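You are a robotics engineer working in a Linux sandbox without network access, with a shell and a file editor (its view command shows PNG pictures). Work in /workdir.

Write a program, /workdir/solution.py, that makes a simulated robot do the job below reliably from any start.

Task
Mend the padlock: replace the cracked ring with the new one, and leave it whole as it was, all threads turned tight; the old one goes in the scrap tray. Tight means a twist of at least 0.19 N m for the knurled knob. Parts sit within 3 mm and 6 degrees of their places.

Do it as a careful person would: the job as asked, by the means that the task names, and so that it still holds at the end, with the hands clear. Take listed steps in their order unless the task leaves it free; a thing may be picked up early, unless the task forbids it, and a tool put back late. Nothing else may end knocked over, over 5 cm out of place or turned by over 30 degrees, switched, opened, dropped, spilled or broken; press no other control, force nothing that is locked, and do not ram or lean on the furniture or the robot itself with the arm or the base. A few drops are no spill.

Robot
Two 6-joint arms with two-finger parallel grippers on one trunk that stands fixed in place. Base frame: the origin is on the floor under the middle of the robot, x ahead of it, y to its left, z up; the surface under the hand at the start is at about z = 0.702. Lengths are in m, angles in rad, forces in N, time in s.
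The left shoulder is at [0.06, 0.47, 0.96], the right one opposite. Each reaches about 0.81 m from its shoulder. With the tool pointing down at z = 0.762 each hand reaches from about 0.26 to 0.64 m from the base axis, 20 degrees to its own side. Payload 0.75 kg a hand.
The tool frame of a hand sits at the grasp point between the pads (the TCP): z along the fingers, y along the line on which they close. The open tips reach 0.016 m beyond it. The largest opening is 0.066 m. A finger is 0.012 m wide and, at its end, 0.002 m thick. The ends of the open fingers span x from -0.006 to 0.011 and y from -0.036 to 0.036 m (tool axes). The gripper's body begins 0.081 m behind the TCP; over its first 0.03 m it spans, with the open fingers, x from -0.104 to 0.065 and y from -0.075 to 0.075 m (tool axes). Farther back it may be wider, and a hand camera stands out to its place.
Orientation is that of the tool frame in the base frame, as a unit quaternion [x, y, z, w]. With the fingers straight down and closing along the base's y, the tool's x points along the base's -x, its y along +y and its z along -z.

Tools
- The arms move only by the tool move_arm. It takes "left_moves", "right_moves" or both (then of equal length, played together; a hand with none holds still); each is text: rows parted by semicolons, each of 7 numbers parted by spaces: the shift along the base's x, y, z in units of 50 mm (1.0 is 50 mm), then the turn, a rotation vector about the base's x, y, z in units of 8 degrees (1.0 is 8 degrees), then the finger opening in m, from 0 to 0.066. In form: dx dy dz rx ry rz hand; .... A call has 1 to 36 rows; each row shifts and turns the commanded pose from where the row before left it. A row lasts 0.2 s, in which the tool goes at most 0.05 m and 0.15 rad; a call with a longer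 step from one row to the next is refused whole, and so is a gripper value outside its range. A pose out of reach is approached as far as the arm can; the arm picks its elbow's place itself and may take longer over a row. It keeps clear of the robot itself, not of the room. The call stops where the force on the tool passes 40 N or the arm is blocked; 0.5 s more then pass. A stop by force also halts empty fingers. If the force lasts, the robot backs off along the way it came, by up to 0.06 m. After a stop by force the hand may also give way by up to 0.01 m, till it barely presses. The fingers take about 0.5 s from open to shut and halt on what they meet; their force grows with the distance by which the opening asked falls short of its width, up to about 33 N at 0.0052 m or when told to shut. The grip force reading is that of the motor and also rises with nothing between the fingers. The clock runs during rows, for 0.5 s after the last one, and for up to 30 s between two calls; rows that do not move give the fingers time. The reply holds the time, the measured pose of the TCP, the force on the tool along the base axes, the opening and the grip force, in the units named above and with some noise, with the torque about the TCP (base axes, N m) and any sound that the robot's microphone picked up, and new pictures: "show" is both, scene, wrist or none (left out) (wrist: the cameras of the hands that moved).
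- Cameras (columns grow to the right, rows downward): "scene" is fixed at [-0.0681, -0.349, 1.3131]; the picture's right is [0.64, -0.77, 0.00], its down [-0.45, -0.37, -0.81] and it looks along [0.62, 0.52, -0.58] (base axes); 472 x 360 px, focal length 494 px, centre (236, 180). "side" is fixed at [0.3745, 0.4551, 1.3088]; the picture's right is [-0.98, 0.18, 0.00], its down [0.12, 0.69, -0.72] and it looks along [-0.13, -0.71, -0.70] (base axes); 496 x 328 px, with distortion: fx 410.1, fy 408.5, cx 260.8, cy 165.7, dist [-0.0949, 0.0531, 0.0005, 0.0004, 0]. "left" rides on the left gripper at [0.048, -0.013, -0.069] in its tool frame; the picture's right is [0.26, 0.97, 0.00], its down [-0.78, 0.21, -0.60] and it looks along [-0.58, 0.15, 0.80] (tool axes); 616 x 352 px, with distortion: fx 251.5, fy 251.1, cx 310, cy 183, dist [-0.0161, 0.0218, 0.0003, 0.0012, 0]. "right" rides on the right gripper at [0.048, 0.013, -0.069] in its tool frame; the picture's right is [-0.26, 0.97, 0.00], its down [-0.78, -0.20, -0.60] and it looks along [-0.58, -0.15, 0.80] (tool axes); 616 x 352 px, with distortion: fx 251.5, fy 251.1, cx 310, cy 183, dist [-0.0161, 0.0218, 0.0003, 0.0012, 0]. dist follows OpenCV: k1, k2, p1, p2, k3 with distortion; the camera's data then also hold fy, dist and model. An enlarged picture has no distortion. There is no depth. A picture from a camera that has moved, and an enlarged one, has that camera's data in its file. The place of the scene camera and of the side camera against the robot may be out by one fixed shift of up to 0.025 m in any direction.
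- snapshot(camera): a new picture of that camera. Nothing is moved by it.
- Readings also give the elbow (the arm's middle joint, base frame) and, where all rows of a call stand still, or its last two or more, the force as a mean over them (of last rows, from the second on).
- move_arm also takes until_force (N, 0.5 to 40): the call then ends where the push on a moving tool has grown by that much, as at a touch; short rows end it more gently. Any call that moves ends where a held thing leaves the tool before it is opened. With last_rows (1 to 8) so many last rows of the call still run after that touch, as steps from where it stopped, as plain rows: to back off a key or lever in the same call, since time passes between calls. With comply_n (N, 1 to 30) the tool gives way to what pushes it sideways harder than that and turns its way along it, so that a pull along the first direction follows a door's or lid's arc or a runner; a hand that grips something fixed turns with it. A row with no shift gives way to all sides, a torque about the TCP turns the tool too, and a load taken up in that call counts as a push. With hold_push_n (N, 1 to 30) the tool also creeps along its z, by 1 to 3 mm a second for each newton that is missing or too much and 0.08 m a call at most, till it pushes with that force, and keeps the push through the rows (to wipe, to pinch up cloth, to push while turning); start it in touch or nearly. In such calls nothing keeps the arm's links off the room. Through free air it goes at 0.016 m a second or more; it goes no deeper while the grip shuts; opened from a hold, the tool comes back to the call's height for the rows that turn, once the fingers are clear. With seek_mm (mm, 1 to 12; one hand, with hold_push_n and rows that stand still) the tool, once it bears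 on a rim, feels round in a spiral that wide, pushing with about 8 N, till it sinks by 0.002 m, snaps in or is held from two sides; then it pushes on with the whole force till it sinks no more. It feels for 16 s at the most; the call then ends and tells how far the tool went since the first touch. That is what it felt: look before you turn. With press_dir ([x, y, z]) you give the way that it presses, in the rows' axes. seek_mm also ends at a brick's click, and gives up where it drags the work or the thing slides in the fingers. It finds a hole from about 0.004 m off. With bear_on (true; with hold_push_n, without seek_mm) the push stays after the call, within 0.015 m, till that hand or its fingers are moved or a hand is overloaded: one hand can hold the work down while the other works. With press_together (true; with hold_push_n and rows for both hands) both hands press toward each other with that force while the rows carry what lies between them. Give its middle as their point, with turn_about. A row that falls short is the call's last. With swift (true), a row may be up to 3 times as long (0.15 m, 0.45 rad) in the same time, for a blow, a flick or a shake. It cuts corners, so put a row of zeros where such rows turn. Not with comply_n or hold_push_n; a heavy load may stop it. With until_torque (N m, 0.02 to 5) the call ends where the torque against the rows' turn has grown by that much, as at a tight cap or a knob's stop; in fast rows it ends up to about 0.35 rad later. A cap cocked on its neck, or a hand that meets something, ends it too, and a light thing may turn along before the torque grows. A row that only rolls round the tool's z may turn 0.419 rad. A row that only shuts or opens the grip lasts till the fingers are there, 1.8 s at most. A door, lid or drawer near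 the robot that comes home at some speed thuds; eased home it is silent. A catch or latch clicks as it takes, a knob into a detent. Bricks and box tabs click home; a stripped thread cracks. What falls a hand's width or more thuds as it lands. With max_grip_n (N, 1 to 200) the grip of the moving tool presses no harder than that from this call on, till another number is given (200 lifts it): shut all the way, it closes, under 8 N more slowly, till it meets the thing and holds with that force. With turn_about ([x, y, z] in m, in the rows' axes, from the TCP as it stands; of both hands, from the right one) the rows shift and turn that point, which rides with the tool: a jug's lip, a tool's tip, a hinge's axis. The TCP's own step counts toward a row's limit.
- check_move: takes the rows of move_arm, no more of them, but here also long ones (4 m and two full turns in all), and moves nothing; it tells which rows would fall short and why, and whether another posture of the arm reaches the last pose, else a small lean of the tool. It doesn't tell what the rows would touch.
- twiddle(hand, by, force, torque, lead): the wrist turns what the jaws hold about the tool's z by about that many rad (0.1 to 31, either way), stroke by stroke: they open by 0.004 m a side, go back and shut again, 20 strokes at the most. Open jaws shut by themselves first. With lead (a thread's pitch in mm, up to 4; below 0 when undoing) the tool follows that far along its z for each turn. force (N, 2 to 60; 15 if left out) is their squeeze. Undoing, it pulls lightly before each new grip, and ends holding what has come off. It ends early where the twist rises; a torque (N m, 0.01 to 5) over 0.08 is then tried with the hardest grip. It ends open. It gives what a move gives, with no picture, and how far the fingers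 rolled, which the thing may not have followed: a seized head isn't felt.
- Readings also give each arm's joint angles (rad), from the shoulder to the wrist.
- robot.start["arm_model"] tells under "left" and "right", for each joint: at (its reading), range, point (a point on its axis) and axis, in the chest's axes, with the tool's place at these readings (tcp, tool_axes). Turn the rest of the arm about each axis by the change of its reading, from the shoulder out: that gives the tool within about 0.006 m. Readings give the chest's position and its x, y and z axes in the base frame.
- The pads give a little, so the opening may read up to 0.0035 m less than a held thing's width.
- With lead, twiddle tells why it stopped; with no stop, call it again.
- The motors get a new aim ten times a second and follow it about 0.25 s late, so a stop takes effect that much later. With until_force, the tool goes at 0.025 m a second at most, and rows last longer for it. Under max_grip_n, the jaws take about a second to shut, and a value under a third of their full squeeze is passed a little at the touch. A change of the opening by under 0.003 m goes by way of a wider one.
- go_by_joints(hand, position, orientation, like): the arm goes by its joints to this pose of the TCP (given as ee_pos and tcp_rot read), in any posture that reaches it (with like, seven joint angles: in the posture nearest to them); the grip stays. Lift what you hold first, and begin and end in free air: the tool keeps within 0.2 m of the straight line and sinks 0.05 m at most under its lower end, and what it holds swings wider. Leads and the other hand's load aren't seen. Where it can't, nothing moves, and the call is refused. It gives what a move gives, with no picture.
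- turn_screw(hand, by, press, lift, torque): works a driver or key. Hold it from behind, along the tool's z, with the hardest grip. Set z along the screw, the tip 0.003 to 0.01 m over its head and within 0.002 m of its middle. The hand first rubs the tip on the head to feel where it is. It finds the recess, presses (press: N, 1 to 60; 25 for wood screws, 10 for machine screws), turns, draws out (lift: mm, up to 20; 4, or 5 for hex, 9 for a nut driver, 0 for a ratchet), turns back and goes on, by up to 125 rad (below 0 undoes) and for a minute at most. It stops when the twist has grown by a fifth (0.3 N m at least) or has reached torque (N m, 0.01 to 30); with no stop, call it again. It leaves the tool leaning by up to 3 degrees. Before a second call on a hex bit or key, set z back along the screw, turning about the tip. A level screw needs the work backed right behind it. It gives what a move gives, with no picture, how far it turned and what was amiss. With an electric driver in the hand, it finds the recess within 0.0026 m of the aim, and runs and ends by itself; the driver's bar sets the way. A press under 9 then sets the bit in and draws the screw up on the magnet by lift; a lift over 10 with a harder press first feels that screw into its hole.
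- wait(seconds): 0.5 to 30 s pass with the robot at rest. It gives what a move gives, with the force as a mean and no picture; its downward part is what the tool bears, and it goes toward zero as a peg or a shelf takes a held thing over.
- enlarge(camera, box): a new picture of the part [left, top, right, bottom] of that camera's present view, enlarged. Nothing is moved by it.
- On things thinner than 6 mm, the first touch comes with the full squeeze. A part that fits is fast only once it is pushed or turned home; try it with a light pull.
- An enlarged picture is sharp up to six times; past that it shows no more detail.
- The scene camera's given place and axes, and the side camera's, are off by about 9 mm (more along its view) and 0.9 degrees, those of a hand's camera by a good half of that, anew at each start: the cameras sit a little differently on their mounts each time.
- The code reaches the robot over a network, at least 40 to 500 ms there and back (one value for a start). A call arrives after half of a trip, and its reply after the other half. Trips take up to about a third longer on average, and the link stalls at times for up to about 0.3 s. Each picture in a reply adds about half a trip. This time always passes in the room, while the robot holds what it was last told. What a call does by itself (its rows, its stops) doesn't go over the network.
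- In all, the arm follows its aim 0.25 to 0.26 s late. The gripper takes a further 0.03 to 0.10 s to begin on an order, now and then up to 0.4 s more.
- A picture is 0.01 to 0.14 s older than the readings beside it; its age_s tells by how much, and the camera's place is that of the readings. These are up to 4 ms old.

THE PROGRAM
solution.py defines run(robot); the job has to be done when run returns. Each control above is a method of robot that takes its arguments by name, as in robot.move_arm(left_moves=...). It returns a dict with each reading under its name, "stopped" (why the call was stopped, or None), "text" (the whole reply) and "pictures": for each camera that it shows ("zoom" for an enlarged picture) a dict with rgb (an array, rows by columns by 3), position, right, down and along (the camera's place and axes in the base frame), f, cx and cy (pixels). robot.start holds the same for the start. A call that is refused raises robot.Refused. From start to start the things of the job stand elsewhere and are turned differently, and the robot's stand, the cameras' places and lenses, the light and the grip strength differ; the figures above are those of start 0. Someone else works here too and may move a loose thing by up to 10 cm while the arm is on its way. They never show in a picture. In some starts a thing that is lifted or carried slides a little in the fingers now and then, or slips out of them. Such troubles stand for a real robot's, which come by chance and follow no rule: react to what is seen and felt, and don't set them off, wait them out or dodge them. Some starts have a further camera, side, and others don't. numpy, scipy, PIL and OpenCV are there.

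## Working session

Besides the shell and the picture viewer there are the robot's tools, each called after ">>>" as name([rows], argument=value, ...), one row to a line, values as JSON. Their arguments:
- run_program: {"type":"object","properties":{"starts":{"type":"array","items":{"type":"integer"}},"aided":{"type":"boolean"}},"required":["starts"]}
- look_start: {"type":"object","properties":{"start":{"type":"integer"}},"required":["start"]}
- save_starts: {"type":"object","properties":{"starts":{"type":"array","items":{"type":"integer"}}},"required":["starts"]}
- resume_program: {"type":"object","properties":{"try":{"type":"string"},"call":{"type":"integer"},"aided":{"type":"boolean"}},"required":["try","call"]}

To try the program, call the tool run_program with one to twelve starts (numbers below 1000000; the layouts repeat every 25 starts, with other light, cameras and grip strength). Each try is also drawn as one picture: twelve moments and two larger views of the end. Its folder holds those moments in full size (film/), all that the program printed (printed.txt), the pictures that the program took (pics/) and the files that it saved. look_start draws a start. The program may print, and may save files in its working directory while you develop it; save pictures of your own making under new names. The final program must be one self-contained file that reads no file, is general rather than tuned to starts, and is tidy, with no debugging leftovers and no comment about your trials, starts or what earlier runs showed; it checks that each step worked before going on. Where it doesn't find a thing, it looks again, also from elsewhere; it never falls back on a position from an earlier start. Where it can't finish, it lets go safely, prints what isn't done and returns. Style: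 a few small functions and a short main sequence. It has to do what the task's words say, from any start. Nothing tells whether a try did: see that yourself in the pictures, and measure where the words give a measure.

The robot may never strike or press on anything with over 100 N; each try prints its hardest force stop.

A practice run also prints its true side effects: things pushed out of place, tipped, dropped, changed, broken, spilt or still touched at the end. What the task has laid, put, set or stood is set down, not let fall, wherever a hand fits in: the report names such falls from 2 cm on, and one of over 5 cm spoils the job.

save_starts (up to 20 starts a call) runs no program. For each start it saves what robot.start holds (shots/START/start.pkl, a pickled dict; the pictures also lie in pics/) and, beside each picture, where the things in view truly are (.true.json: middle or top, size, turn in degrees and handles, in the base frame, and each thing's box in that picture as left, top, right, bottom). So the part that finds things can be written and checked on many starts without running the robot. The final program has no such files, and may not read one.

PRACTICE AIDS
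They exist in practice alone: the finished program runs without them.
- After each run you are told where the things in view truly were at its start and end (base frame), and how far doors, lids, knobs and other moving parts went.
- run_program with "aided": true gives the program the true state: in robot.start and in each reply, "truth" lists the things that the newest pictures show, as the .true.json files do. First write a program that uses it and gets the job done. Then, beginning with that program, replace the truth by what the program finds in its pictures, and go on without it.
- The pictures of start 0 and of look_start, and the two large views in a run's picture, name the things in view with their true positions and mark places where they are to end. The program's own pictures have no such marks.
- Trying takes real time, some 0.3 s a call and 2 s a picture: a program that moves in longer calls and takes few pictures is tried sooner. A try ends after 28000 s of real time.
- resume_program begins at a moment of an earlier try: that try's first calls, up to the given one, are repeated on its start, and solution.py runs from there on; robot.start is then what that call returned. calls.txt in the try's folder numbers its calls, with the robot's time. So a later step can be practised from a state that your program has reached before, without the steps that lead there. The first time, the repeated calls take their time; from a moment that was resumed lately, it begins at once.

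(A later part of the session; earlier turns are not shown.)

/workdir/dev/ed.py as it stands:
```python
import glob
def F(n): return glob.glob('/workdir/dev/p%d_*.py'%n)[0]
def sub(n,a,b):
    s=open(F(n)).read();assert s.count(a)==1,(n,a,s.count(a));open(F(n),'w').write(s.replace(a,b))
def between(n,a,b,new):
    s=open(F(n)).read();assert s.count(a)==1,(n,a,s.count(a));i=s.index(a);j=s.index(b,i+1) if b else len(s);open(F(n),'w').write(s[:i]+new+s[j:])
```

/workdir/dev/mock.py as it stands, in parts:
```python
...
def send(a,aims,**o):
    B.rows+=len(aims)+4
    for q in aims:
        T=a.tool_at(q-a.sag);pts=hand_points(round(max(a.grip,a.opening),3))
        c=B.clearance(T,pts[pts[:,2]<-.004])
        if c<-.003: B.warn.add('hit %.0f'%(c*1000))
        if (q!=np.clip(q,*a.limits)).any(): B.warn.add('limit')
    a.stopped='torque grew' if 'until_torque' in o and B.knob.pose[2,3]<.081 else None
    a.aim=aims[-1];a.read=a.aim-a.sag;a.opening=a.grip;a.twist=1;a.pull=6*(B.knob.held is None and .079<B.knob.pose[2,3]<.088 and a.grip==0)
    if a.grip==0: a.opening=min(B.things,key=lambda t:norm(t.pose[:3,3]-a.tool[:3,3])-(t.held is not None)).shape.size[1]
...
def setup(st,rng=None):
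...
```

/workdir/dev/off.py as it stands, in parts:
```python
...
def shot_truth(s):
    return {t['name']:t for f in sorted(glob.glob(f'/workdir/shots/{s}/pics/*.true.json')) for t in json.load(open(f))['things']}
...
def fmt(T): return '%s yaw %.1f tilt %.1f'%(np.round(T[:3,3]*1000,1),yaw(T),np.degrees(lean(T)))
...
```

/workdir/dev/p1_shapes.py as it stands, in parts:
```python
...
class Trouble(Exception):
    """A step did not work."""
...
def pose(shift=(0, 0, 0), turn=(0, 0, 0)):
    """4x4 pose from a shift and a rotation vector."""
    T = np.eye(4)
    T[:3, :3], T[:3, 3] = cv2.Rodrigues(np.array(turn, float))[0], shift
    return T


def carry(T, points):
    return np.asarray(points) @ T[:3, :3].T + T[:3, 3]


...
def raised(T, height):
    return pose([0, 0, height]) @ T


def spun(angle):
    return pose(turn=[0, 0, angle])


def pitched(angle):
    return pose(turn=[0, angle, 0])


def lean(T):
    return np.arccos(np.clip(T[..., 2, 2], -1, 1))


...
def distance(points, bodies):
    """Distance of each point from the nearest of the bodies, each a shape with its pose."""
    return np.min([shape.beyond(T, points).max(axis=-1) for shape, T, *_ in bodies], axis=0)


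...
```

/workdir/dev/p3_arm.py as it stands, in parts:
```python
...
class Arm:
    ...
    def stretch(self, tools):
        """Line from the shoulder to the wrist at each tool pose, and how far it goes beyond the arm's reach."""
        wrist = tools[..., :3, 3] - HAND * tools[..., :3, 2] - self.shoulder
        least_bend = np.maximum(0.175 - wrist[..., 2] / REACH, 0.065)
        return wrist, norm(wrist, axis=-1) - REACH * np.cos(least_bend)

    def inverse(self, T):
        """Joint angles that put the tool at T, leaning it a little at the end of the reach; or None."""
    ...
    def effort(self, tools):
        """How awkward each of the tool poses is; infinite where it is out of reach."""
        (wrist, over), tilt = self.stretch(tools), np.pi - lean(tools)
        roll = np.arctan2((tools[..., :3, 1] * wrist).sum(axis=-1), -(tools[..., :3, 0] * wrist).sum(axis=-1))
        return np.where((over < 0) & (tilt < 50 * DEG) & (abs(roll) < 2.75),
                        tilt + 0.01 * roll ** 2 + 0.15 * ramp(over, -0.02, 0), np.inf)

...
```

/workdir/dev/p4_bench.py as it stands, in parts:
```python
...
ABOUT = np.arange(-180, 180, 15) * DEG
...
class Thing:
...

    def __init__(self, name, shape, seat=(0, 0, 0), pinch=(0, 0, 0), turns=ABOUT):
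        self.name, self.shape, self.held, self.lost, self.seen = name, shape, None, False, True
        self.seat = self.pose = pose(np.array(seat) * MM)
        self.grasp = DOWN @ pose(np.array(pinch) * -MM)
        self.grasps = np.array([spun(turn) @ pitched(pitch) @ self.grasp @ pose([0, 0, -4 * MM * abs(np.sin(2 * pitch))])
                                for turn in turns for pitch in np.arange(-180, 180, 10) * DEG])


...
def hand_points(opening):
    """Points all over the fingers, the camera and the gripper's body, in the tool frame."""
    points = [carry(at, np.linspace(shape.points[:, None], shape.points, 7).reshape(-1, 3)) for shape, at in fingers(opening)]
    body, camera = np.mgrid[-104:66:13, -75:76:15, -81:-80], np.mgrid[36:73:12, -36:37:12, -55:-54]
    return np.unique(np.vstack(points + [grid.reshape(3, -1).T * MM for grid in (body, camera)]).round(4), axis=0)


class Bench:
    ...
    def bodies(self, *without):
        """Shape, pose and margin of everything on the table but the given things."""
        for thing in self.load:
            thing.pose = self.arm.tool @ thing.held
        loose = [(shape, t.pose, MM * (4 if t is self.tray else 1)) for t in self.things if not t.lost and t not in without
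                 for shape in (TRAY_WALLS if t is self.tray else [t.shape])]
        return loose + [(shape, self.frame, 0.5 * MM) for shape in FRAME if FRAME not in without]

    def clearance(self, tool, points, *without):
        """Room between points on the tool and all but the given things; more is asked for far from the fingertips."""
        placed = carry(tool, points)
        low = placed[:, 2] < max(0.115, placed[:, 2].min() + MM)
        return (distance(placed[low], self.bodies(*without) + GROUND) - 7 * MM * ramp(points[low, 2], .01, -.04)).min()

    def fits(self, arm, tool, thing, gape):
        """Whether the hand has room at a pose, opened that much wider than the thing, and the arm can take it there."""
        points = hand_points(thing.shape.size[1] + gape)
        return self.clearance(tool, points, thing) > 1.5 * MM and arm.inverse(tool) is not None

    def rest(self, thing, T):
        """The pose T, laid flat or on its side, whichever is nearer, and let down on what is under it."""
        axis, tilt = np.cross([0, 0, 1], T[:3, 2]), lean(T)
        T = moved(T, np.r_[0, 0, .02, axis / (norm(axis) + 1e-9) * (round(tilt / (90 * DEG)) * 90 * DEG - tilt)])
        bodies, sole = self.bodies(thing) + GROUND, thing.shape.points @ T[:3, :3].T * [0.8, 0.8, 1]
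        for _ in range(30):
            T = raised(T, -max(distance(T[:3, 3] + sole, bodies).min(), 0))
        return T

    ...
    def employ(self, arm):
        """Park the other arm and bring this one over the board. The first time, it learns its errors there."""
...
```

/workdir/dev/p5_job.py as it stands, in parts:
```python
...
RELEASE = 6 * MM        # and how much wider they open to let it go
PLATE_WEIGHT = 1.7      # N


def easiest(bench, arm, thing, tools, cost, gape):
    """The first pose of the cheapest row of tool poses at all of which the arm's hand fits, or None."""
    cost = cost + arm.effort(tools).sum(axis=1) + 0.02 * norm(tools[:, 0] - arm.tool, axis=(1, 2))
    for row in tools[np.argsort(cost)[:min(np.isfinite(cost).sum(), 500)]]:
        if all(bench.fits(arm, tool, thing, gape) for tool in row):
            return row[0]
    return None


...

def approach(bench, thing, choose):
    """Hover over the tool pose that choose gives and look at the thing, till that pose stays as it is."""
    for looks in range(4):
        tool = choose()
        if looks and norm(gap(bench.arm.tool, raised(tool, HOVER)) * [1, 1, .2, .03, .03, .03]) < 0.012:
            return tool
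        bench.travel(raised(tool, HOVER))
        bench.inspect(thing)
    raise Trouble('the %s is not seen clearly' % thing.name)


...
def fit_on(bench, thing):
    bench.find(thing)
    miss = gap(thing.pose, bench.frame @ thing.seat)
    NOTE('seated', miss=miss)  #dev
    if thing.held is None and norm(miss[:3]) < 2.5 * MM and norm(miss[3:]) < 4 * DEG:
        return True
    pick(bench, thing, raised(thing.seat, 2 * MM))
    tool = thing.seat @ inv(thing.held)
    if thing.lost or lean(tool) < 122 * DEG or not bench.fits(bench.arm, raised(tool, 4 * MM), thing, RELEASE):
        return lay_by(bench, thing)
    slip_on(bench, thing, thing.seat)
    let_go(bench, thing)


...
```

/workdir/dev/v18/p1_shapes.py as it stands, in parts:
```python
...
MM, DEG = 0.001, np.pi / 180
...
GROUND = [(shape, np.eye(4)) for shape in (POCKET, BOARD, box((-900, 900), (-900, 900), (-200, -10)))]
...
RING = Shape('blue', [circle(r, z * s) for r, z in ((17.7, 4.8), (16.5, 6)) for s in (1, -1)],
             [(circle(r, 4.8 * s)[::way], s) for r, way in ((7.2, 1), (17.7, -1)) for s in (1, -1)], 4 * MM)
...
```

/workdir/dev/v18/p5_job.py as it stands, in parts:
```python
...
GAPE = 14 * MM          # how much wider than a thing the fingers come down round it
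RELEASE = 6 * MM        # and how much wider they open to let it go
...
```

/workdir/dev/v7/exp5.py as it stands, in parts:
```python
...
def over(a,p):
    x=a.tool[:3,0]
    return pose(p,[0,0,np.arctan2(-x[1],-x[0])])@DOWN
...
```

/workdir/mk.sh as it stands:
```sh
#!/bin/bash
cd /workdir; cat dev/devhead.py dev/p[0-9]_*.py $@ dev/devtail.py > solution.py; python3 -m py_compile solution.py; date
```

```bash
cd /workdir && python3 - <<'E'
s=open('dev/mock.py').read()
s=s.replace("c=B.clearance(T,pts[pts[:,2]<-.004])\n        if c<-.003: B.warn.add('hit %.0f'%(c*1000))","c=distance(carry(T,pts),B.bodies(min(B.things[:4],key=lambda t:norm(t.pose[:3,3]-T[:3,3])-(t.held is not None)))+GROUND).min()\n        if c<-.001: B.warn.add('hit %.0f %s'%(c*1000,sys._getframe(2).f_code.co_name))")
s=s.replace("6*(B.knob.held is None and .079<B.knob.pose[2,3]<.088 and a.grip==0)","6*(norm(B.knob.pose[:2,3])<.005 and .079<B.knob.pose[2,3]<.088 and a.grip==0)")
open('dev/mock.py','w').write(s)
E
export OMP_NUM_THREADS=1 OPENBLAS_NUM_THREADS=1; python3 dev/mock.py 0 8 18 | uniq
cat > /tmp/s2.py <<'E'
__name__='x'
exec(open('/workdir/dev/mock.py').read())
b=setup(11);t=b.new;print(fmt(t.pose),t.pose[:3,2],[a.shoulder for a in b.arms],shot_truth(11)['new ring'])
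for x in (b.knob,b.plate,b.old): x.lost=True
for a in b.arms:
    tools=t.pose@t.grasps;e=a.effort(tools);ok=np.isfinite(e);print(a.name,ok.sum())
    R=sorted([(b.clearance(T,hand_points(RING.size[1]+RELEASE),t),180-lean(T)/DEG,180-lean(g)/DEG,T[:3,1]) for T,g in zip(tools[ok],t.grasps[ok])],key=lambda r:-r[0])
    for r in R[:5]: print('%.1f tilt %.0f pitch %.0f'%(r[0]*1000,r[1],r[2]),r[3])
E
python3 /tmp/s2.py
```

```text
0 rrrrrr 7.0s sim 351s s(0,-80) p(19,0) s(20,-130) p(0,0) s(-17,103)/15 p(-60,12) p(20,-129) p(0,-79)  
8 rrrrrr 7.8s sim 379s s(-50,-130) p(19,0)/10 s(-50,80)/10 p(0,0) s(21,-96) p(-66,133)/20 s(-60,-70)/20 p(-59,-69) p(-49,80)/10 p(-49,-129)  
18 rrrlrr 6.9s sim 365s s(-60,-20) p(19,0)/10 s(-50,80)/10 p(0,0) s(0,-115) p(12,124)/20 p(-49,80)/10 p(-59,-19)  
[ 99. -41.   1.] yaw 114.6 tilt 20.0 [0.342  0.     0.9397] [array([-0.4152,  0.4202,  0.248 ]), array([-0.4152, -0.5198,  0.248 ])] {'name': 'new ring', 'centre': [0.574, 0.009, 0.713], 'size': [0.035, 0.035, 0.012], 'yaw': 26.0, 'tilt': 20, 'foot_top_z': [0.7, 0.727], 'box': [321, 236, 336, 250]}
left 7
-10.6 tilt 32 pitch 50 [-0.3059 -0.9455  0.1114]
-11.3 tilt 39 pitch 50 [ 0.7092  0.6561 -0.2581]
-11.7 tilt 48 pitch 60 [ 0.7092  0.6561 -0.2581]
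-15.8 tilt 35 pitch 50 [ 0.5255  0.829  -0.1913]
-16.5 tilt 44 pitch 60 [ 0.5255  0.829  -0.1913]
right 3
-4.0 tilt 43 pitch 60 [-0.4119  0.8988  0.1499]
-11.4 tilt 46 pitch 60 [-0.6165  0.7547  0.2244]
-12.0 tilt 43 pitch 60 [ 0.4119 -0.8988 -0.1499]
```

```bash
cd /workdir && export OMP_NUM_THREADS=1 OPENBLAS_NUM_THREADS=1
cat > /tmp/s2.py <<'E'
__name__='x'
exec(open('/workdir/dev/mock.py').read())
b=setup(11);t=b.new
for x in (b.knob,b.plate,b.old): x.lost=True
pts=hand_points(RING.size[1]+RELEASE);BD=b.bodies(t)+GROUND
G=[(turn,pitch) for turn in range(0,360,3) for pitch in range(-90,91,3)]
GR=np.array([spun(a*DEG)@pitched(p*DEG)@t.grasp@pose([0,0,-4*MM*abs(np.sin(2*p*DEG))]) for a,p in G])
for a in b.arms:
    tools=t.pose@GR;w,over=a.stretch(tools);ok=np.where((over<0)&(lean(tools)>120*DEG))[0];print(a.name,len(ok))
    R=[]
    for i in ok:
        P=carry(tools[i],pts);d=distance(P,BD);k=d.argmin();R.append((d[k],i,pts[k]*1000,P[k]*1000))
    R.sort(key=lambda r:-r[0])
    for d,i,p,P in R[:8]: print('%.1f'%(d*1000),'%.1f'%(b.clearance(tools[i],pts,t)*1000),G[i],'tilt %.0f over %.0f'%(180-lean(tools[i])/DEG,over[i]*1000),tools[i][:3,1],p.round(),P.round(),a.inverse(tools[i]))
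E
python3 /tmp/s2.py
```

```text
left 298
1.1 -5.9 (24, 48) tilt 35 over -6 [-0.604  -0.766   0.2198] [-52.  45. -81.] [ 1. -5. 63.] [0.6749 1.1771 0.8435 0.3437 0.5689 2.9743]
-0.4 -7.4 (18, 48) tilt 36 over -3 [-0.676  -0.6947  0.246 ] [-18.  24. -64.] [48. -4. 61.] [0.6457 1.1915 0.8279 0.5019 0.6023 2.7488]
-0.6 -7.6 (27, 51) tilt 37 over -13 [-0.5655 -0.7986  0.2058] [-52.  30. -81.] [ 5.  2. 55.] None
-0.7 -7.7 (21, 48) tilt 35 over -5 [-0.6409 -0.7314  0.2333] [-52.  45. -81.] [ 3.  1. 62.] [0.6602 1.1828 0.8387 0.4264 0.5817 2.8577]
-0.9 -7.9 (27, 48) tilt 34 over -6 [-0.5655 -0.7986  0.2058] [-78.  30. -81.] [-12.  12.  47.] None
-1.5 -8.5 (33, 51) tilt 35 over -12 [-0.484  -0.8572  0.1762] [-65.  15. -81.] [-1.  8. 46.] [ 0.724   1.15    0.9049  0.06    0.4763 -2.9234]
-1.6 -8.6 (24, 51) tilt 37 over -12 [-0.604  -0.766   0.2198] [-104.  -75.  -81.] [ 33. 109.   2.] [0.6775 1.1499 0.9252 0.3959 0.4658 2.9214]
-1.8 -8.8 (30, 48) tilt 33 over -6 [-0.5255 -0.829   0.1913] [-65.  30. -81.] [-4.  0. 54.] None
right 199
2.4 2.1 (279, -54) tilt 39 over -4 [-0.539   0.8192  0.1962] [ 9. 21. 16.] [ 84. -26.   2.] [0.7284 1.1915 0.8346 0.1527 0.4458 0.0977]
2.3 0.5 (282, -54) tilt 40 over -4 [-0.5785  0.788   0.2106] [11. 26.  8.] [ 75. -28.   9.] [ 0.7129  1.191   0.8424  0.2764  0.4407 -0.0576]
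2.2 -4.6 (282, -57) tilt 42 over -9 [-0.5785  0.788   0.2106] [11. 26.  8.] [ 75. -28.   9.] [ 0.7168  1.1687  0.9165  0.3178  0.3379 -0.0987]
2.1 2.1 (276, -54) tilt 38 over -3 [-0.498   0.848   0.1812] [ 9. 21. 16.] [ 84. -26.   2.] [0.7437 1.1953 0.8202 0.0341 0.4624 0.2476]
2.1 1.8 (96, 51) tilt 35 over -1 [ 0.498  -0.848  -0.1812] [ -6. -26.   8.] [ 75. -26.   8.] [ 0.7415  1.2055  0.79    0.0603  0.5318 -2.9183]
2.0 -3.1 (279, -57) tilt 42 over -9 [-0.539   0.8192  0.1962] [ 9. 21. 16.] [ 84. -26.   2.] [0.7331 1.1688 0.9092 0.1501 0.3419 0.1007]
2.0 -3.3 (96, 54) tilt 38 over -6 [ 0.498  -0.848  -0.1812] [ -6. -26.   8.] [ 75. -26.   7.] [ 0.747   1.1789  0.871   0.0312  0.4263 -2.8893]
1.8 -1.4 (93, 54) tilt 37 over -5 [ 0.4556 -0.8746 -0.1658] [-11. -29.  -1.] [ 67. -27.  11.] [ 0.7626  1.1856  0.8507 -0.0847  0.4539 -2.7414]
```

```bash
cd /workdir && python3 - <<'E'
exec(open('dev/ed.py').read())
between(4,"    def fits(self","    def rest(",'''    def fits(self, arm, tool, thing, gape, room):
        """Whether the hand has that room at a pose, opened by gape more than the thing, and the arm can take it there."""
        return self.clearance(tool, hand_points(thing.shape.size[1] + gape), thing) > room and arm.inverse(tool) is not None

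''')
sub(4,"np.arange(-180, 180, 10) * DEG])","np.arange(-180, 180, 5) * DEG])")
sub(4,"turns=ABOUT):","turns=np.arange(0, 360, 6) * DEG):")
between(5,"def easiest(","def approach(",'''def easiest(bench, arm, thing, tools, cost, gape, room=ROOM):
    """The first pose of the cheapest row of tool poses at all of which the arm's hand fits, or None."""
    cost = cost + arm.effort(tools).sum(axis=1) + 0.02 * norm(tools[:, 0] - arm.tool, axis=(1, 2))
    for row in tools[np.argsort(cost)[:min(np.isfinite(cost).sum(), 800)]]:
        if all(bench.fits(arm, tool, thing, gape, room) for tool in row):
            return row[0]
    return None


def choose_grasp(bench, thing, goal):
    """Employ an arm that can take a thing and give its tool pose; if there is one, a grasp that also suits the goal."""
    ways = ([thing.pose, goal], [thing.pose])[goal is None:]
    for room, places, arm, gape in itertools.product((ROOM, 0, -ROOM), ways, bench.arms, (GAPE, RELEASE)):
        tool = easiest(bench, arm, thing, np.array(places) @ thing.grasps[:, None], -1.5 * lean(thing.grasps), gape, room)
        if tool is not None:
            bench.employ(arm)
            arm.grip = thing.shape.size[1] + gape
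            return tool
    raise Trouble('the %s cannot be reached' % thing.name)


''')
sub(5,"PLATE_WEIGHT = 1.7","ROOM = 1.5 * MM         # what the fingers keep from other things\nPLATE_WEIGHT = 1.7")
sub(5,"raised(tool, 4 * MM), thing, RELEASE)","raised(tool, 4 * MM), thing, RELEASE, -ROOM)")
E
export OMP_NUM_THREADS=1 OPENBLAS_NUM_THREADS=1; python3 dev/mock.py 1 8 11 18 20| uniq; ./mk.sh
```

```text
1 lllrll 6.7s sim 359s s(0,80) p(19,0)/5 s(20,130)/5 p(0,0) s(-106,63) p(-65,-62) p(20,129)/5 p(0,79)  
8 rrrrrr 7.3s sim 380s s(-50,-130) p(19,0)/5 s(-50,80)/10 p(0,0) s(21,-96) p(-66,133)/20 s(-59,-70)/20 p(-59,-69) p(-49,80)/10 p(-49,-129)  
11 llllll 8.3s sim 390s s(30,70) p(19,0)/5 s(-50,-80)/10 p(0,0) s(-8,133) p(98,-41)/38 s(20,-80)/45 p(20,-79)/30 p(-49,-80)/10 p(30,69)  
18 rrrlrr 7.1s sim 365s s(-60,-20) p(19,0)/5 s(-50,80)/10 p(0,0) s(0,-115) p(12,124)/20 p(-49,80)/10 p(-59,-19)  
20 llllll 6.7s sim 352s s(0,80) p(19,0)/5 s(-50,110)/5 p(0,0) s(0,-115)/30 p(7,176)/30 p(-49,109)/5 p(0,79)  
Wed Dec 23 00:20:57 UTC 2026
```

>>> run_program(starts=[0,8,11,18,7,22,3,4,6,19,23,13], aided=true)

```text
start 0: the program ran to its end; ended at 411 s after 267 calls; force stops 0; side effects: none; picture: runs/019_start0/film.png
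truly, at the start (base frame, m): letter ring middle [0.425, -0.05, 0.73], turned -90.0 degrees; letter ring middle [0.425, -0.05, 0.742], turned -90.0 degrees; letter ring middle [0.425, -0.05, 0.754], turned -90.0 degrees; new ring middle [0.365, -0.038, 0.718], turned 169.0 degrees; end plate middle [0.444, -0.05, 0.777], turned -90.0 degrees; knurled knob middle [0.425, -0.05, 0.792], turned -90.0 degrees; cracked ring middle [0.425, -0.05, 0.766], turned -90.0 degrees; scrap top [0.408, 0.053, 0.716], turned -151.0 degrees; scrap tray middle [0.408, 0.053, 0.723], turned -151.0 degrees; padlock frame middle [0.444, -0.05, 0.751], turned -90.0 degrees; mending board middle [0.425, -0.05, 0.711], turned -90.0 degrees; large screwdriver middle [0.791, -0.185, 0.955], turned 96.0 degrees
truly, at the end (base frame, m): letter ring middle [0.424, -0.05, 0.73], turned -92.0 degrees; letter ring middle [0.424, -0.05, 0.742], turned -92.0 degrees; letter ring middle [0.424, -0.05, 0.754], turned -92.0 degrees; new ring middle [0.424, -0.05, 0.766], turned -92.0 degrees; end plate middle [0.444, -0.051, 0.777], turned -92.0 degrees; knurled knob middle [0.424, -0.05, 0.792], turned 167.0 degrees; cracked ring middle [0.409, 0.052, 0.722], turned -46.0 degrees; scrap top [0.408, 0.053, 0.716], turned -152.0 degrees; padlock frame middle [0.443, -0.05, 0.751], turned -91.0 degrees; mending board middle [0.424, -0.05, 0.711], turned -90.0 degrees; scrap tray middle [0.408, 0.053, 0.723], turned -152.0 degrees; short screwdriver middle [0.815, -0.054, 0.951], turned 78.0 degrees; spanner middle [0.34, 0.65, 0.706], turned -10.0 degrees; studded bracket middle [0.816, -0.14, 0.956], turned -87.0 degrees; large screwdriver middle [0.791, -0.185, 0.955], turned 96.0 degrees;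 striped rag middle [0.82, 0.07, 0.956], its own corners [[0.787, 0.252, 0.942], [0.748, -0.056, 0.942], [0.916, -0.043, 0.942], [0.934, 0.144, 0.942]], 60% lying open

start 8: the program ran to its end; ended at 253 s after 198 calls; force stops 0; side effects: pl green is still touched; pl cracked is still touched; picture: runs/019_start8/film.png
truly, at the start (base frame, m): letter ring middle [0.475, -0.05, 0.73], turned -90.0 degrees; letter ring middle [0.475, -0.05, 0.742], turned -90.0 degrees; letter ring middle [0.475, -0.05, 0.754], turned -90.0 degrees; new ring middle [0.409, 0.083, 0.718], turned 92.0 degrees; end plate middle [0.494, -0.05, 0.777], turned -90.0 degrees; knurled knob middle [0.475, -0.05, 0.792], turned -90.0 degrees; cracked ring middle [0.475, -0.05, 0.766], turned -90.0 degrees; scrap top [0.496, -0.147, 0.716], turned -54.0 degrees; scrap tray middle [0.496, -0.147, 0.723], turned -54.0 degrees; padlock frame middle [0.494, -0.05, 0.751], turned -90.0 degrees; mending board middle [0.475, -0.05, 0.711], turned -90.0 degrees
truly, at the end (base frame, m): letter ring middle [0.474, -0.051, 0.73], turned -89.0 degrees; letter ring middle [0.474, -0.051, 0.742], turned -89.0 degrees; letter ring middle [0.499, -0.144, 0.757], turned -74.0 degrees; new ring middle [0.408, 0.082, 0.718], turned 92.0 degrees; end plate middle [0.424, 0.031, 0.716], turned -30.0 degrees; knurled knob middle [0.426, -0.178, 0.723], turned 44.0 degrees; cracked ring middle [0.5, -0.143, 0.769], turned -73.0 degrees; scrap top [0.502, -0.143, 0.716], turned -53.0 degrees; scrap tray middle [0.502, -0.143, 0.723], turned -53.0 degrees; padlock frame middle [0.493, -0.051, 0.751], turned -89.0 degrees; mending board middle [0.475, -0.05, 0.711], turned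 -90.0 degrees; large screwdriver middle [0.841, -0.185, 0.955], turned 96.0 degrees; short screwdriver middle [0.865, -0.054, 0.951], turned 78.0 degrees; studded bracket middle [0.866, -0.14, 0.956], turned -87.0 degrees; spanner middle [0.39, 0.65, 0.706], turned -10.0 degrees
something is under the cracked ring; trying again
something is under the cracked ring; trying again
something is under the cracked ring; trying again
something is under the cracked ring; trying again
something is under the cracked ring; trying again
something is under the cracked ring; trying again
something is under the cracked ring; trying again
something is under the cracked ring; trying again
something is under the cracked ring; trying again
something is under the cracked ring; trying again
CRASH Trouble('no success with the cracked ring') [('persist', 1142)]

start 11: the program ran to its end; ended at 488 s after 337 calls; force stops 0; side effects: none; picture: runs/019_start11/film.png
truly, at the start (base frame, m): letter ring middle [0.475, 0.05, 0.73], turned -90.0 degrees; letter ring middle [0.475, 0.05, 0.742], turned -90.0 degrees; letter ring middle [0.475, 0.05, 0.754], turned -90.0 degrees; new ring middle [0.574, 0.009, 0.713], turned 26.0 degrees; end plate middle [0.494, 0.05, 0.777], turned -90.0 degrees; knurled knob middle [0.475, 0.05, 0.792], turned -90.0 degrees; cracked ring middle [0.475, 0.05, 0.766], turned -90.0 degrees; scrap top [0.466, 0.183, 0.716], turned -167.0 degrees; scrap tray middle [0.466, 0.183, 0.723], turned -167.0 degrees; padlock frame middle [0.494, 0.05, 0.751], turned -90.0 degrees; mending board middle [0.475, 0.05, 0.711], turned -90.0 degrees; steel tray middle [0.66, 0.525, 0.716], turned -88.0 degrees
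truly, at the end (base frame, m): letter ring middle [0.468, 0.049, 0.73], turned -35.0 degrees; letter ring middle [0.468, 0.049, 0.742], turned -35.0 degrees; letter ring middle [0.468, 0.049, 0.754], turned -35.0 degrees; new ring middle [0.468, 0.049, 0.766], turned -32.0 degrees; end plate middle [0.479, 0.065, 0.777], turned -35.0 degrees; knurled knob middle [0.468, 0.05, 0.792], turned -1.0 degrees; cracked ring middle [0.351, 0.118, 0.722], turned -31.0 degrees; scrap top [0.351, 0.12, 0.716], turned -110.0 degrees; padlock frame middle [0.479, 0.065, 0.751], turned -35.0 degrees; mending board middle [0.468, 0.05, 0.711], turned -34.0 degrees; scrap tray middle [0.351, 0.12, 0.723], turned -110.0 degrees; short screwdriver middle [0.865, 0.046, 0.951], turned 78.0 degrees; studded bracket middle [0.866, -0.04, 0.956], turned -87.0 degrees; striped rag middle [0.87, 0.17, 0.956], its own corners [[0.837, 0.352, 0.942], [0.798, 0.044, 0.942], [0.966, 0.057, 0.942], [0.984, 0.244, 0.942]], 60% lying open; large screwdriver middle [0.841, -0.085, 0.955], turned 96.0 degrees
the new ring is not where it should be; trying again
CRASH TypeError('slice indices must be integers or None or have an __index__ method') [('persist', 1136), ('screw_on', 1120), ('run_down', 1058), ('stroke', 1024), ('reach_for_knob', 1018)]

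start 18: the program ran to its end; ended at 399 s after 144 calls; force stops 0; side effects: pl body tipped; pl body was pushed out of place; picture: runs/019_start18/film.png
truly, at the start (base frame, m): letter ring middle [0.475, -0.05, 0.73], turned -90.0 degrees; letter ring middle [0.475, -0.05, 0.742], turned -90.0 degrees; letter ring middle [0.475, -0.05, 0.754], turned -90.0 degrees; new ring middle [0.487, 0.074, 0.718], turned 23.0 degrees; end plate middle [0.494, -0.05, 0.777], turned -90.0 degrees; knurled knob middle [0.475, -0.05, 0.792], turned -90.0 degrees; cracked ring middle [0.475, -0.05, 0.766], turned -90.0 degrees; scrap top [0.475, -0.165, 0.716], turned -90.0 degrees; padlock frame middle [0.494, -0.05, 0.751], turned -90.0 degrees; mending board middle [0.475, -0.05, 0.711], turned -90.0 degrees; scrap tray middle [0.475, -0.165, 0.723], turned -90.0 degrees; large screwdriver middle [0.841, -0.185, 0.955], turned 96.0 degrees
truly, at the end (base frame, m): letter ring middle [0.471, -0.063, 0.737], turned -142.0 degrees; letter ring middle [0.471, -0.075, 0.739], turned -112.0 degrees; letter ring middle [0.471, -0.087, 0.74], turned -113.0 degrees; new ring middle [0.485, 0.073, 0.718], turned 23.0 degrees; end plate middle [0.49, -0.109, 0.743], turned -112.0 degrees; knurled knob middle [0.471, -0.124, 0.748], turned -176.0 degrees; cracked ring middle [0.471, -0.099, 0.742], turned -104.0 degrees; scrap top [0.474, -0.166, 0.716], turned -90.0 degrees; scrap tray middle [0.474, -0.166, 0.723], turned -90.0 degrees; padlock frame middle [0.49, -0.084, 0.739], turned -113.0 degrees; mending board middle [0.473, -0.051, 0.711], turned -90.0 degrees; large screwdriver middle [0.841, -0.185, 0.955], turned 96.0 degrees; spanner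 middle [0.39, 0.65, 0.706], turned -10.0 degrees; studded bracket middle [0.866, -0.14, 0.956], turned -87.0 degrees; short screwdriver middle [0.865, -0.054, 0.951], turned 78.0 degrees
the knob is not where it should be; trying again
the knob is not to be found; trying again
the knob is not to be found; trying again
the knob is not to be found; trying again
the knob is not to be found; trying again
the knob is not to be found; trying again
the knob is not to be found; trying again
the knob is not to be found; trying again
the knob is not to be found; trying again
the knob is not to be found; trying again
CRASH Trouble('no success with the knob') [('persist', 1142)]

start 7: the program ran to its end; ended at 356 s after 229 calls; force stops 0; side effects: none; picture: runs/019_start7/film.png
truly, at the start (base frame, m): letter ring middle [0.425, 0.15, 0.73], turned -90.0 degrees; letter ring middle [0.425, 0.15, 0.742], turned -90.0 degrees; letter ring middle [0.425, 0.15, 0.754], turned -90.0 degrees; new ring middle [0.302, 0.099, 0.708], turned 142.0 degrees; end plate middle [0.444, 0.15, 0.777], turned -90.0 degrees; knurled knob middle [0.425, 0.15, 0.792], turned -90.0 degrees; cracked ring middle [0.425, 0.15, 0.766], turned -90.0 degrees; scrap top [0.425, 0.035, 0.716], turned -90.0 degrees; scrap tray middle [0.425, 0.035, 0.723], turned -90.0 degrees; padlock frame middle [0.444, 0.15, 0.751], turned -90.0 degrees; mending board middle [0.425, 0.15, 0.711], turned -90.0 degrees
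truly, at the end (base frame, m): letter ring middle [0.424, 0.151, 0.73], turned -91.0 degrees; letter ring middle [0.424, 0.151, 0.742], turned -91.0 degrees; letter ring middle [0.424, 0.151, 0.754], turned -91.0 degrees; new ring middle [0.424, 0.151, 0.766], turned -91.0 degrees; end plate middle [0.443, 0.15, 0.777], turned -91.0 degrees; knurled knob middle [0.424, 0.151, 0.794], turned 64.0 degrees; cracked ring middle [0.425, 0.035, 0.722], turned -87.0 degrees; scrap top [0.424, 0.035, 0.716], turned -90.0 degrees; padlock frame middle [0.443, 0.15, 0.751], turned -91.0 degrees; mending board middle [0.425, 0.15, 0.711], turned -90.0 degrees; scrap tray middle [0.424, 0.035, 0.723], turned -90.0 degrees; striped rag middle [0.82, 0.27, 0.956], its own corners [[0.787, 0.452, 0.942], [0.748, 0.144, 0.942], [0.916, 0.157, 0.942], [0.934, 0.344, 0.942]], 60% lying open; large screwdriver middle [0.791, 0.015, 0.955], turned 96.0 degrees
CRASH TypeError('slice indices must be integers or None or have an __index__ method') [('persist', 1136), ('screw_on', 1120), ('run_down', 1058), ('stroke', 1024), ('reach_for_knob', 1018)]

start 22: the program ran to its end; ended at 421 s after 160 calls; force stops 0; side effects: none; picture: runs/019_start22/film.png
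truly, at the start (base frame, m): letter ring middle [0.425, 0.0, 0.73], turned -90.0 degrees; letter ring middle [0.425, 0.0, 0.742], turned -90.0 degrees; letter ring middle [0.425, 0.0, 0.754], turned -90.0 degrees; new ring middle [0.473, 0.112, 0.718], turned -63.0 degrees; end plate middle [0.444, 0.0, 0.777], turned -90.0 degrees; knurled knob middle [0.425, 0.0, 0.792], turned -90.0 degrees; cracked ring middle [0.425, 0.0, 0.766], turned -90.0 degrees; scrap top [0.324, 0.024, 0.714], turned -62.0 degrees; padlock frame middle [0.444, 0.0, 0.751], turned -90.0 degrees; mending board middle [0.425, 0.0, 0.711], turned -90.0 degrees; scrap tray middle [0.323, 0.024, 0.721], turned -62.0 degrees
truly, at the end (base frame, m): letter ring middle [0.425, -0.003, 0.734], turned -90.0 degrees; letter ring middle [0.425, -0.006, 0.745], turned -90.0 degrees; letter ring middle [0.425, -0.009, 0.757], turned -90.0 degrees; new ring middle [0.473, 0.112, 0.718], turned -63.0 degrees; end plate middle [0.444, -0.015, 0.779], turned -90.0 degrees; knurled knob middle [0.425, -0.019, 0.797], turned 81.0 degrees; cracked ring middle [0.425, -0.012, 0.769], turned -90.0 degrees; scrap top [0.323, 0.024, 0.714], turned -62.0 degrees; padlock frame middle [0.444, -0.008, 0.755], turned -90.0 degrees; mending board middle [0.425, 0.0, 0.711], turned -90.0 degrees; scrap tray middle [0.322, 0.024, 0.721], turned -62.0 degrees; steel tray middle [0.61, 0.475, 0.716], turned -88.0 degrees; spanner middle [0.34, 0.7, 0.706], turned -10.0 degrees
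the knob is not where it should be; trying again
the knob is not to be found; trying again
the knob is not to be found; trying again
the knob is not to be found; trying again
the knob is not to be found; trying again
the knob is not to be found; trying again
the knob is not to be found; trying again
the knob is not to be found; trying again
the knob is not to be found; trying again
the knob is not to be found; trying again
CRASH Trouble('no success with the knob') [('persist', 1142)]

start 3: the program ran to its end; ended at 462 s after 305 calls; force stops 0; side effects: none; picture: runs/019_start3/film.png
truly, at the start (base frame, m): letter ring middle [0.425, 0.1, 0.73], turned -90.0 degrees; letter ring middle [0.425, 0.1, 0.742], turned -90.0 degrees; letter ring middle [0.425, 0.1, 0.754], turned -90.0 degrees; new ring middle [0.494, 0.215, 0.718], turned 10.0 degrees; end plate middle [0.444, 0.1, 0.777], turned -90.0 degrees; knurled knob middle [0.425, 0.1, 0.792], turned -90.0 degrees; cracked ring middle [0.425, 0.1, 0.766], turned -90.0 degrees; scrap top [0.425, -0.015, 0.716], turned -90.0 degrees; scrap tray middle [0.425, -0.015, 0.723], turned -90.0 degrees; padlock frame middle [0.444, 0.1, 0.751], turned -90.0 degrees; mending board middle [0.425, 0.1, 0.711], turned -90.0 degrees; striped rag middle [0.82, 0.22, 0.956], its own corners [[0.787, 0.402, 0.942], [0.748, 0.094, 0.942], [0.916, 0.107, 0.942], [0.934, 0.294, 0.942]], 60% lying open; cable lock middle [0.864, 0.374, 0.951], turned -98.0 degrees; steel tray middle [0.61, 0.575, 0.716], turned -88.0 degrees; short screwdriver middle [0.815, 0.096, 0.951], turned 78.0 degrees
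truly, at the end (base frame, m): letter ring middle [0.425, 0.1, 0.73], turned -91.0 degrees; letter ring middle [0.425, 0.1, 0.742], turned -91.0 degrees; letter ring middle [0.425, 0.1, 0.754], turned -91.0 degrees; new ring middle [0.425, 0.1, 0.766], turned -91.0 degrees; end plate middle [0.443, 0.1, 0.777], turned -91.0 degrees; knurled knob middle [0.425, 0.1, 0.792], turned 113.0 degrees; cracked ring middle [0.427, -0.014, 0.722], turned 9.0 degrees; scrap top [0.425, -0.015, 0.716], turned -90.0 degrees; padlock frame middle [0.444, 0.1, 0.751], turned -91.0 degrees; mending board middle [0.425, 0.1, 0.711], turned -90.0 degrees; scrap tray middle [0.425, -0.015, 0.723], turned -90.0 degrees; short screwdriver middle [0.815, 0.096, 0.951], turned 78.0 degrees; studded bracket middle [0.816, 0.01, 0.956], turned -87.0 degrees; striped rag middle [0.82, 0.22, 0.956], its own corners [[0.787, 0.402, 0.942], [0.748, 0.094, 0.942], [0.916, 0.107, 0.942], [0.934, 0.294, 0.942]], 60% lying open; large screwdriver middle [0.791, -0.035, 0.955], turned 96.0 degrees
the new ring is not where it should be; trying again
a pose is out of reach; trying again
the new ring is not where it should be; trying again

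start 4: the program ran to its end; ended at 397 s after 212 calls; force stops 0; side effects: none; picture: runs/019_start4/film.png
truly, at the start (base frame, m): letter ring middle [0.475, 0.1, 0.73], turned -90.0 degrees; letter ring middle [0.475, 0.1, 0.742], turned -90.0 degrees; letter ring middle [0.475, 0.1, 0.754], turned -90.0 degrees; new ring middle [0.531, 0.239, 0.718], turned 159.0 degrees; end plate middle [0.494, 0.1, 0.777], turned -90.0 degrees; knurled knob middle [0.475, 0.1, 0.792], turned -90.0 degrees; cracked ring middle [0.475, 0.1, 0.766], turned -90.0 degrees; scrap top [0.381, 0.09, 0.715], turned -53.0 degrees; scrap tray middle [0.38, 0.09, 0.722], turned -53.0 degrees; padlock frame middle [0.494, 0.1, 0.751], turned -90.0 degrees; mending board middle [0.475, 0.1, 0.711], turned -90.0 degrees
truly, at the end (base frame, m): letter ring middle [0.472, 0.102, 0.73], turned -92.0 degrees; letter ring middle [0.472, 0.102, 0.742], turned -92.0 degrees; letter ring middle [0.472, 0.102, 0.754], turned -92.0 degrees; new ring middle [0.472, 0.102, 0.766], turned -92.0 degrees; end plate middle [0.491, 0.103, 0.777], turned -91.0 degrees; knurled knob middle [0.472, 0.103, 0.792], turned 124.0 degrees; cracked ring middle [0.377, 0.092, 0.72], turned -95.0 degrees; scrap top [0.378, 0.093, 0.715], turned -52.0 degrees; padlock frame middle [0.491, 0.102, 0.751], turned -91.0 degrees; mending board middle [0.473, 0.102, 0.711], turned -90.0 degrees; scrap tray middle [0.377, 0.093, 0.721], turned -52.0 degrees; short screwdriver middle [0.865, 0.096, 0.951], turned 78.0 degrees; studded bracket middle [0.866, 0.01, 0.956], turned -87.0 degrees; striped rag middle [0.87, 0.22, 0.956], its own corners [[0.837, 0.402, 0.942], [0.798,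 0.094, 0.942], [0.966, 0.107, 0.942], [0.984, 0.294, 0.942]], 60% lying open; large screwdriver middle [0.841, -0.035, 0.955], turned 96.0 degrees

start 6: the program ran to its end; ended at 675 s after 344 calls; force stops 0; side effects: pl body tipped; pl body was pushed out of place; picture: runs/019_start6/film.png
truly, at the start (base frame, m): letter ring middle [0.525, 0.1, 0.73], turned -90.0 degrees; letter ring middle [0.525, 0.1, 0.742], turned -90.0 degrees; letter ring middle [0.525, 0.1, 0.754], turned -90.0 degrees; new ring middle [0.427, 0.326, 0.708], turned -7.0 degrees; end plate middle [0.544, 0.1, 0.777], turned -90.0 degrees; knurled knob middle [0.525, 0.1, 0.792], turned -90.0 degrees; cracked ring middle [0.525, 0.1, 0.766], turned -90.0 degrees; scrap top [0.47, 0.18, 0.716], turned 90.0 degrees; scrap tray middle [0.47, 0.18, 0.723], turned 90.0 degrees; padlock frame middle [0.544, 0.1, 0.751], turned -90.0 degrees; mending board middle [0.525, 0.1, 0.711], turned -90.0 degrees
truly, at the end (base frame, m): letter ring middle [0.525, 0.124, 0.738], turned -4.0 degrees; letter ring middle [0.526, 0.136, 0.738], turned -4.0 degrees; letter ring middle [0.527, 0.148, 0.737], turned -4.0 degrees; new ring middle [0.528, 0.16, 0.737], turned -4.0 degrees; end plate middle [0.547, 0.169, 0.734], turned -3.0 degrees; knurled knob middle [0.53, 0.186, 0.737], turned -6.0 degrees; cracked ring middle [0.468, 0.181, 0.722], turned -89.0 degrees; scrap top [0.468, 0.181, 0.716], turned 90.0 degrees; padlock frame middle [0.546, 0.143, 0.734], turned -2.0 degrees; mending board middle [0.523, 0.101, 0.711], turned -90.0 degrees; scrap tray middle [0.468, 0.181, 0.723], turned 90.0 degrees
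the knob is not where it should be; trying again
the knob is not to be found; trying again
the knob is not to be found; trying again
the knob is not to be found; trying again
the knob is not to be found; trying again
the knob is not to be found; trying again
the knob is not to be found; trying again
the knob is not to be found; trying again
the knob is not to be found; trying again
CRASH Trouble('no success with the knob') [('persist', 1142)]

start 19: the program ran to its end; ended at 642 s after 294 calls; force stops 0; side effects: none; picture: runs/019_start19/film.png
truly, at the start (base frame, m): letter ring middle [0.425, 0.1, 0.73], turned -90.0 degrees; letter ring middle [0.425, 0.1, 0.742], turned -90.0 degrees; letter ring middle [0.425, 0.1, 0.754], turned -90.0 degrees; new ring middle [0.331, 0.199, 0.714], turned 129.0 degrees; end plate middle [0.444, 0.1, 0.777], turned -90.0 degrees; knurled knob middle [0.425, 0.1, 0.792], turned -90.0 degrees; cracked ring middle [0.425, 0.1, 0.766], turned -90.0 degrees; scrap top [0.426, 0.013, 0.716], turned 91.0 degrees; scrap tray middle [0.426, 0.013, 0.723], turned 91.0 degrees; padlock frame middle [0.444, 0.1, 0.751], turned -90.0 degrees; mending board middle [0.425, 0.1, 0.711], turned -90.0 degrees; large screwdriver middle [0.791, -0.035, 0.955], turned 96.0 degrees
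truly, at the end (base frame, m): letter ring middle [0.425, 0.1, 0.73], turned -90.0 degrees; letter ring middle [0.425, 0.1, 0.742], turned -90.0 degrees; letter ring middle [0.425, 0.1, 0.754], turned -90.0 degrees; new ring middle [0.425, 0.1, 0.766], turned -90.0 degrees; end plate middle [0.445, 0.099, 0.777], turned -90.0 degrees; knurled knob middle [0.454, 0.238, 0.723], turned 36.0 degrees; cracked ring middle [0.427, 0.014, 0.722], turned -85.0 degrees; scrap top [0.426, 0.013, 0.716], turned 91.0 degrees; padlock frame middle [0.444, 0.1, 0.751], turned -90.0 degrees; mending board middle [0.425, 0.1, 0.711], turned -90.0 degrees; scrap tray middle [0.426, 0.013, 0.723], turned 91.0 degrees; short screwdriver middle [0.815, 0.096, 0.951], turned 78.0 degrees; studded bracket middle [0.816, 0.01, 0.956], turned -87.0 degrees; large screwdriver middle [0.791, -0.035, 0.955], turned 96.0 degrees; striped rag middle [0.82, 0.22, 0.956], its own corners [[0.787, 0.402, 0.942], [0.748, 0.094, 0.942], [0.916, 0.107, 0.942], [0.934, 0.294, 0.942]], 60% lying open
the knob is not where it should be; trying again
the knob is not to be found; trying again
the knob is not to be found; trying again
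the knob is not to be found; trying again
the knob is not to be found; trying again
the knob is not to be found; trying again
the knob is not to be found; trying again
the knob is not to be found; trying again
the knob is not to be found; trying again
the knob is not to be found; trying again
CRASH Trouble('no success with the knob') [('persist', 1142)]

start 23: the program ran to its end; ended at 255 s after 197 calls; force stops 0; side effects: pl green is still touched; pl cracked is still touched; picture: runs/019_start23/film.png
truly, at the start (base frame, m): letter ring middle [0.425, 0.0, 0.73], turned -90.0 degrees; letter ring middle [0.425, 0.0, 0.742], turned -90.0 degrees; letter ring middle [0.425, 0.0, 0.754], turned -90.0 degrees; new ring middle [0.523, 0.05, 0.713], turned -119.0 degrees; end plate middle [0.444, 0.0, 0.777], turned -90.0 degrees; knurled knob middle [0.425, 0.0, 0.792], turned -90.0 degrees; cracked ring middle [0.425, 0.0, 0.766], turned -90.0 degrees; scrap top [0.365, 0.133, 0.716], turned -2.0 degrees; scrap tray middle [0.365, 0.133, 0.723], turned -2.0 degrees; padlock frame middle [0.444, 0.0, 0.751], turned -90.0 degrees; mending board middle [0.425, 0.0, 0.711], turned -90.0 degrees; steel tray middle [0.61, 0.475, 0.716], turned -88.0 degrees; striped rag middle [0.82, 0.12, 0.956], its own corners [[0.787, 0.302, 0.942], [0.748, -0.006, 0.942], [0.916, 0.007, 0.942], [0.934, 0.194, 0.942]], 60% lying open; cable lock middle [0.864, 0.274, 0.951], turned -98.0 degrees
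truly, at the end (base frame, m): letter ring middle [0.422, -0.003, 0.73], turned -89.0 degrees; letter ring middle [0.422, -0.003, 0.742], turned -89.0 degrees; letter ring middle [0.367, 0.139, 0.771], turned -172.0 degrees; new ring middle [0.522, 0.049, 0.713], turned -116.0 degrees; end plate middle [0.382, -0.121, 0.716], turned -150.0 degrees; knurled knob middle [0.423, -0.083, 0.723], turned 30.0 degrees; cracked ring middle [0.363, 0.134, 0.782], turned -172.0 degrees; scrap top [0.362, 0.133, 0.716], turned -3.0 degrees; scrap tray middle [0.362, 0.133, 0.723], turned -3.0 degrees; padlock frame middle [0.441, -0.003, 0.751], turned -89.0 degrees; mending board middle [0.423, -0.003, 0.711], turned -90.0 degrees; steel tray middle [0.61, 0.475, 0.716], turned -88.0 degrees; spanner middle [0.34, 0.7, 0.706], turned -10.0 degrees
something is under the cracked ring; trying again
something is under the cracked ring; trying again
something is under the cracked ring; trying again
something is under the cracked ring; trying again
something is under the cracked ring; trying again
something is under the cracked ring; trying again
something is under the cracked ring; trying again
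something is under the cracked ring; trying again
something is under the cracked ring; trying again
something is under the cracked ring; trying again
CRASH Trouble('no success with the cracked ring') [('persist', 1142)]

start 13: the program ran to its end; ended at 513 s after 298 calls; force stops 0; side effects: none; picture: runs/019_start13/film.png
truly, at the start (base frame, m): letter ring middle [0.425, 0.05, 0.73], turned -90.0 degrees; letter ring middle [0.425, 0.05, 0.742], turned -90.0 degrees; letter ring middle [0.425, 0.05, 0.754], turned -90.0 degrees; new ring middle [0.434, 0.215, 0.718], turned 127.0 degrees; end plate middle [0.444, 0.05, 0.777], turned -90.0 degrees; knurled knob middle [0.425, 0.05, 0.792], turned -90.0 degrees; cracked ring middle [0.425, 0.05, 0.766], turned -90.0 degrees; scrap top [0.425, -0.065, 0.716], turned -90.0 degrees; scrap tray middle [0.425, -0.065, 0.723], turned -90.0 degrees; padlock frame middle [0.444, 0.05, 0.751], turned -90.0 degrees; mending board middle [0.425, 0.05, 0.711], turned -90.0 degrees
truly, at the end (base frame, m): letter ring middle [0.427, 0.05, 0.73], turned -89.0 degrees; letter ring middle [0.427, 0.05, 0.742], turned -89.0 degrees; letter ring middle [0.426, 0.051, 0.754], turned -85.0 degrees; new ring middle [0.426, 0.051, 0.766], turned -85.0 degrees; end plate middle [0.445, 0.049, 0.777], turned -93.0 degrees; knurled knob middle [0.427, 0.051, 0.792], turned 104.0 degrees; cracked ring middle [0.424, -0.064, 0.722], turned -31.0 degrees; scrap top [0.425, -0.065, 0.716], turned -92.0 degrees; padlock frame middle [0.446, 0.05, 0.751], turned -93.0 degrees; mending board middle [0.427, 0.05, 0.711], turned -92.0 degrees; scrap tray middle [0.425, -0.065, 0.723], turned -92.0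 degrees; short screwdriver middle [0.815, 0.046, 0.951], turned 78.0 degrees; studded bracket middle [0.816, -0.04, 0.956], turned -87.0 degrees; striped rag middle [0.82, 0.17, 0.956], its own corners [[0.787, 0.352, 0.942], [0.748, 0.044, 0.942], [0.916, 0.057, 0.942], [0.934, 0.244, 0.942]], 60% lying open; large screwdriver middle [0.791, -0.085, 0.955], turned 96.0 degrees
stopped in row 32 (left hand): the held thing left the tool; the commanded pose is now the measured one; trying again
stopped in row 32 (left hand): the held thing left the tool; the commanded pose is now the measured one; trying again
stopped in row 17 (left hand): the held thing left the tool; the commanded pose is now the measured one; trying again
stopped in row 17 (left hand): the held thing left the tool; the commanded pose is now the measured one; trying again
```

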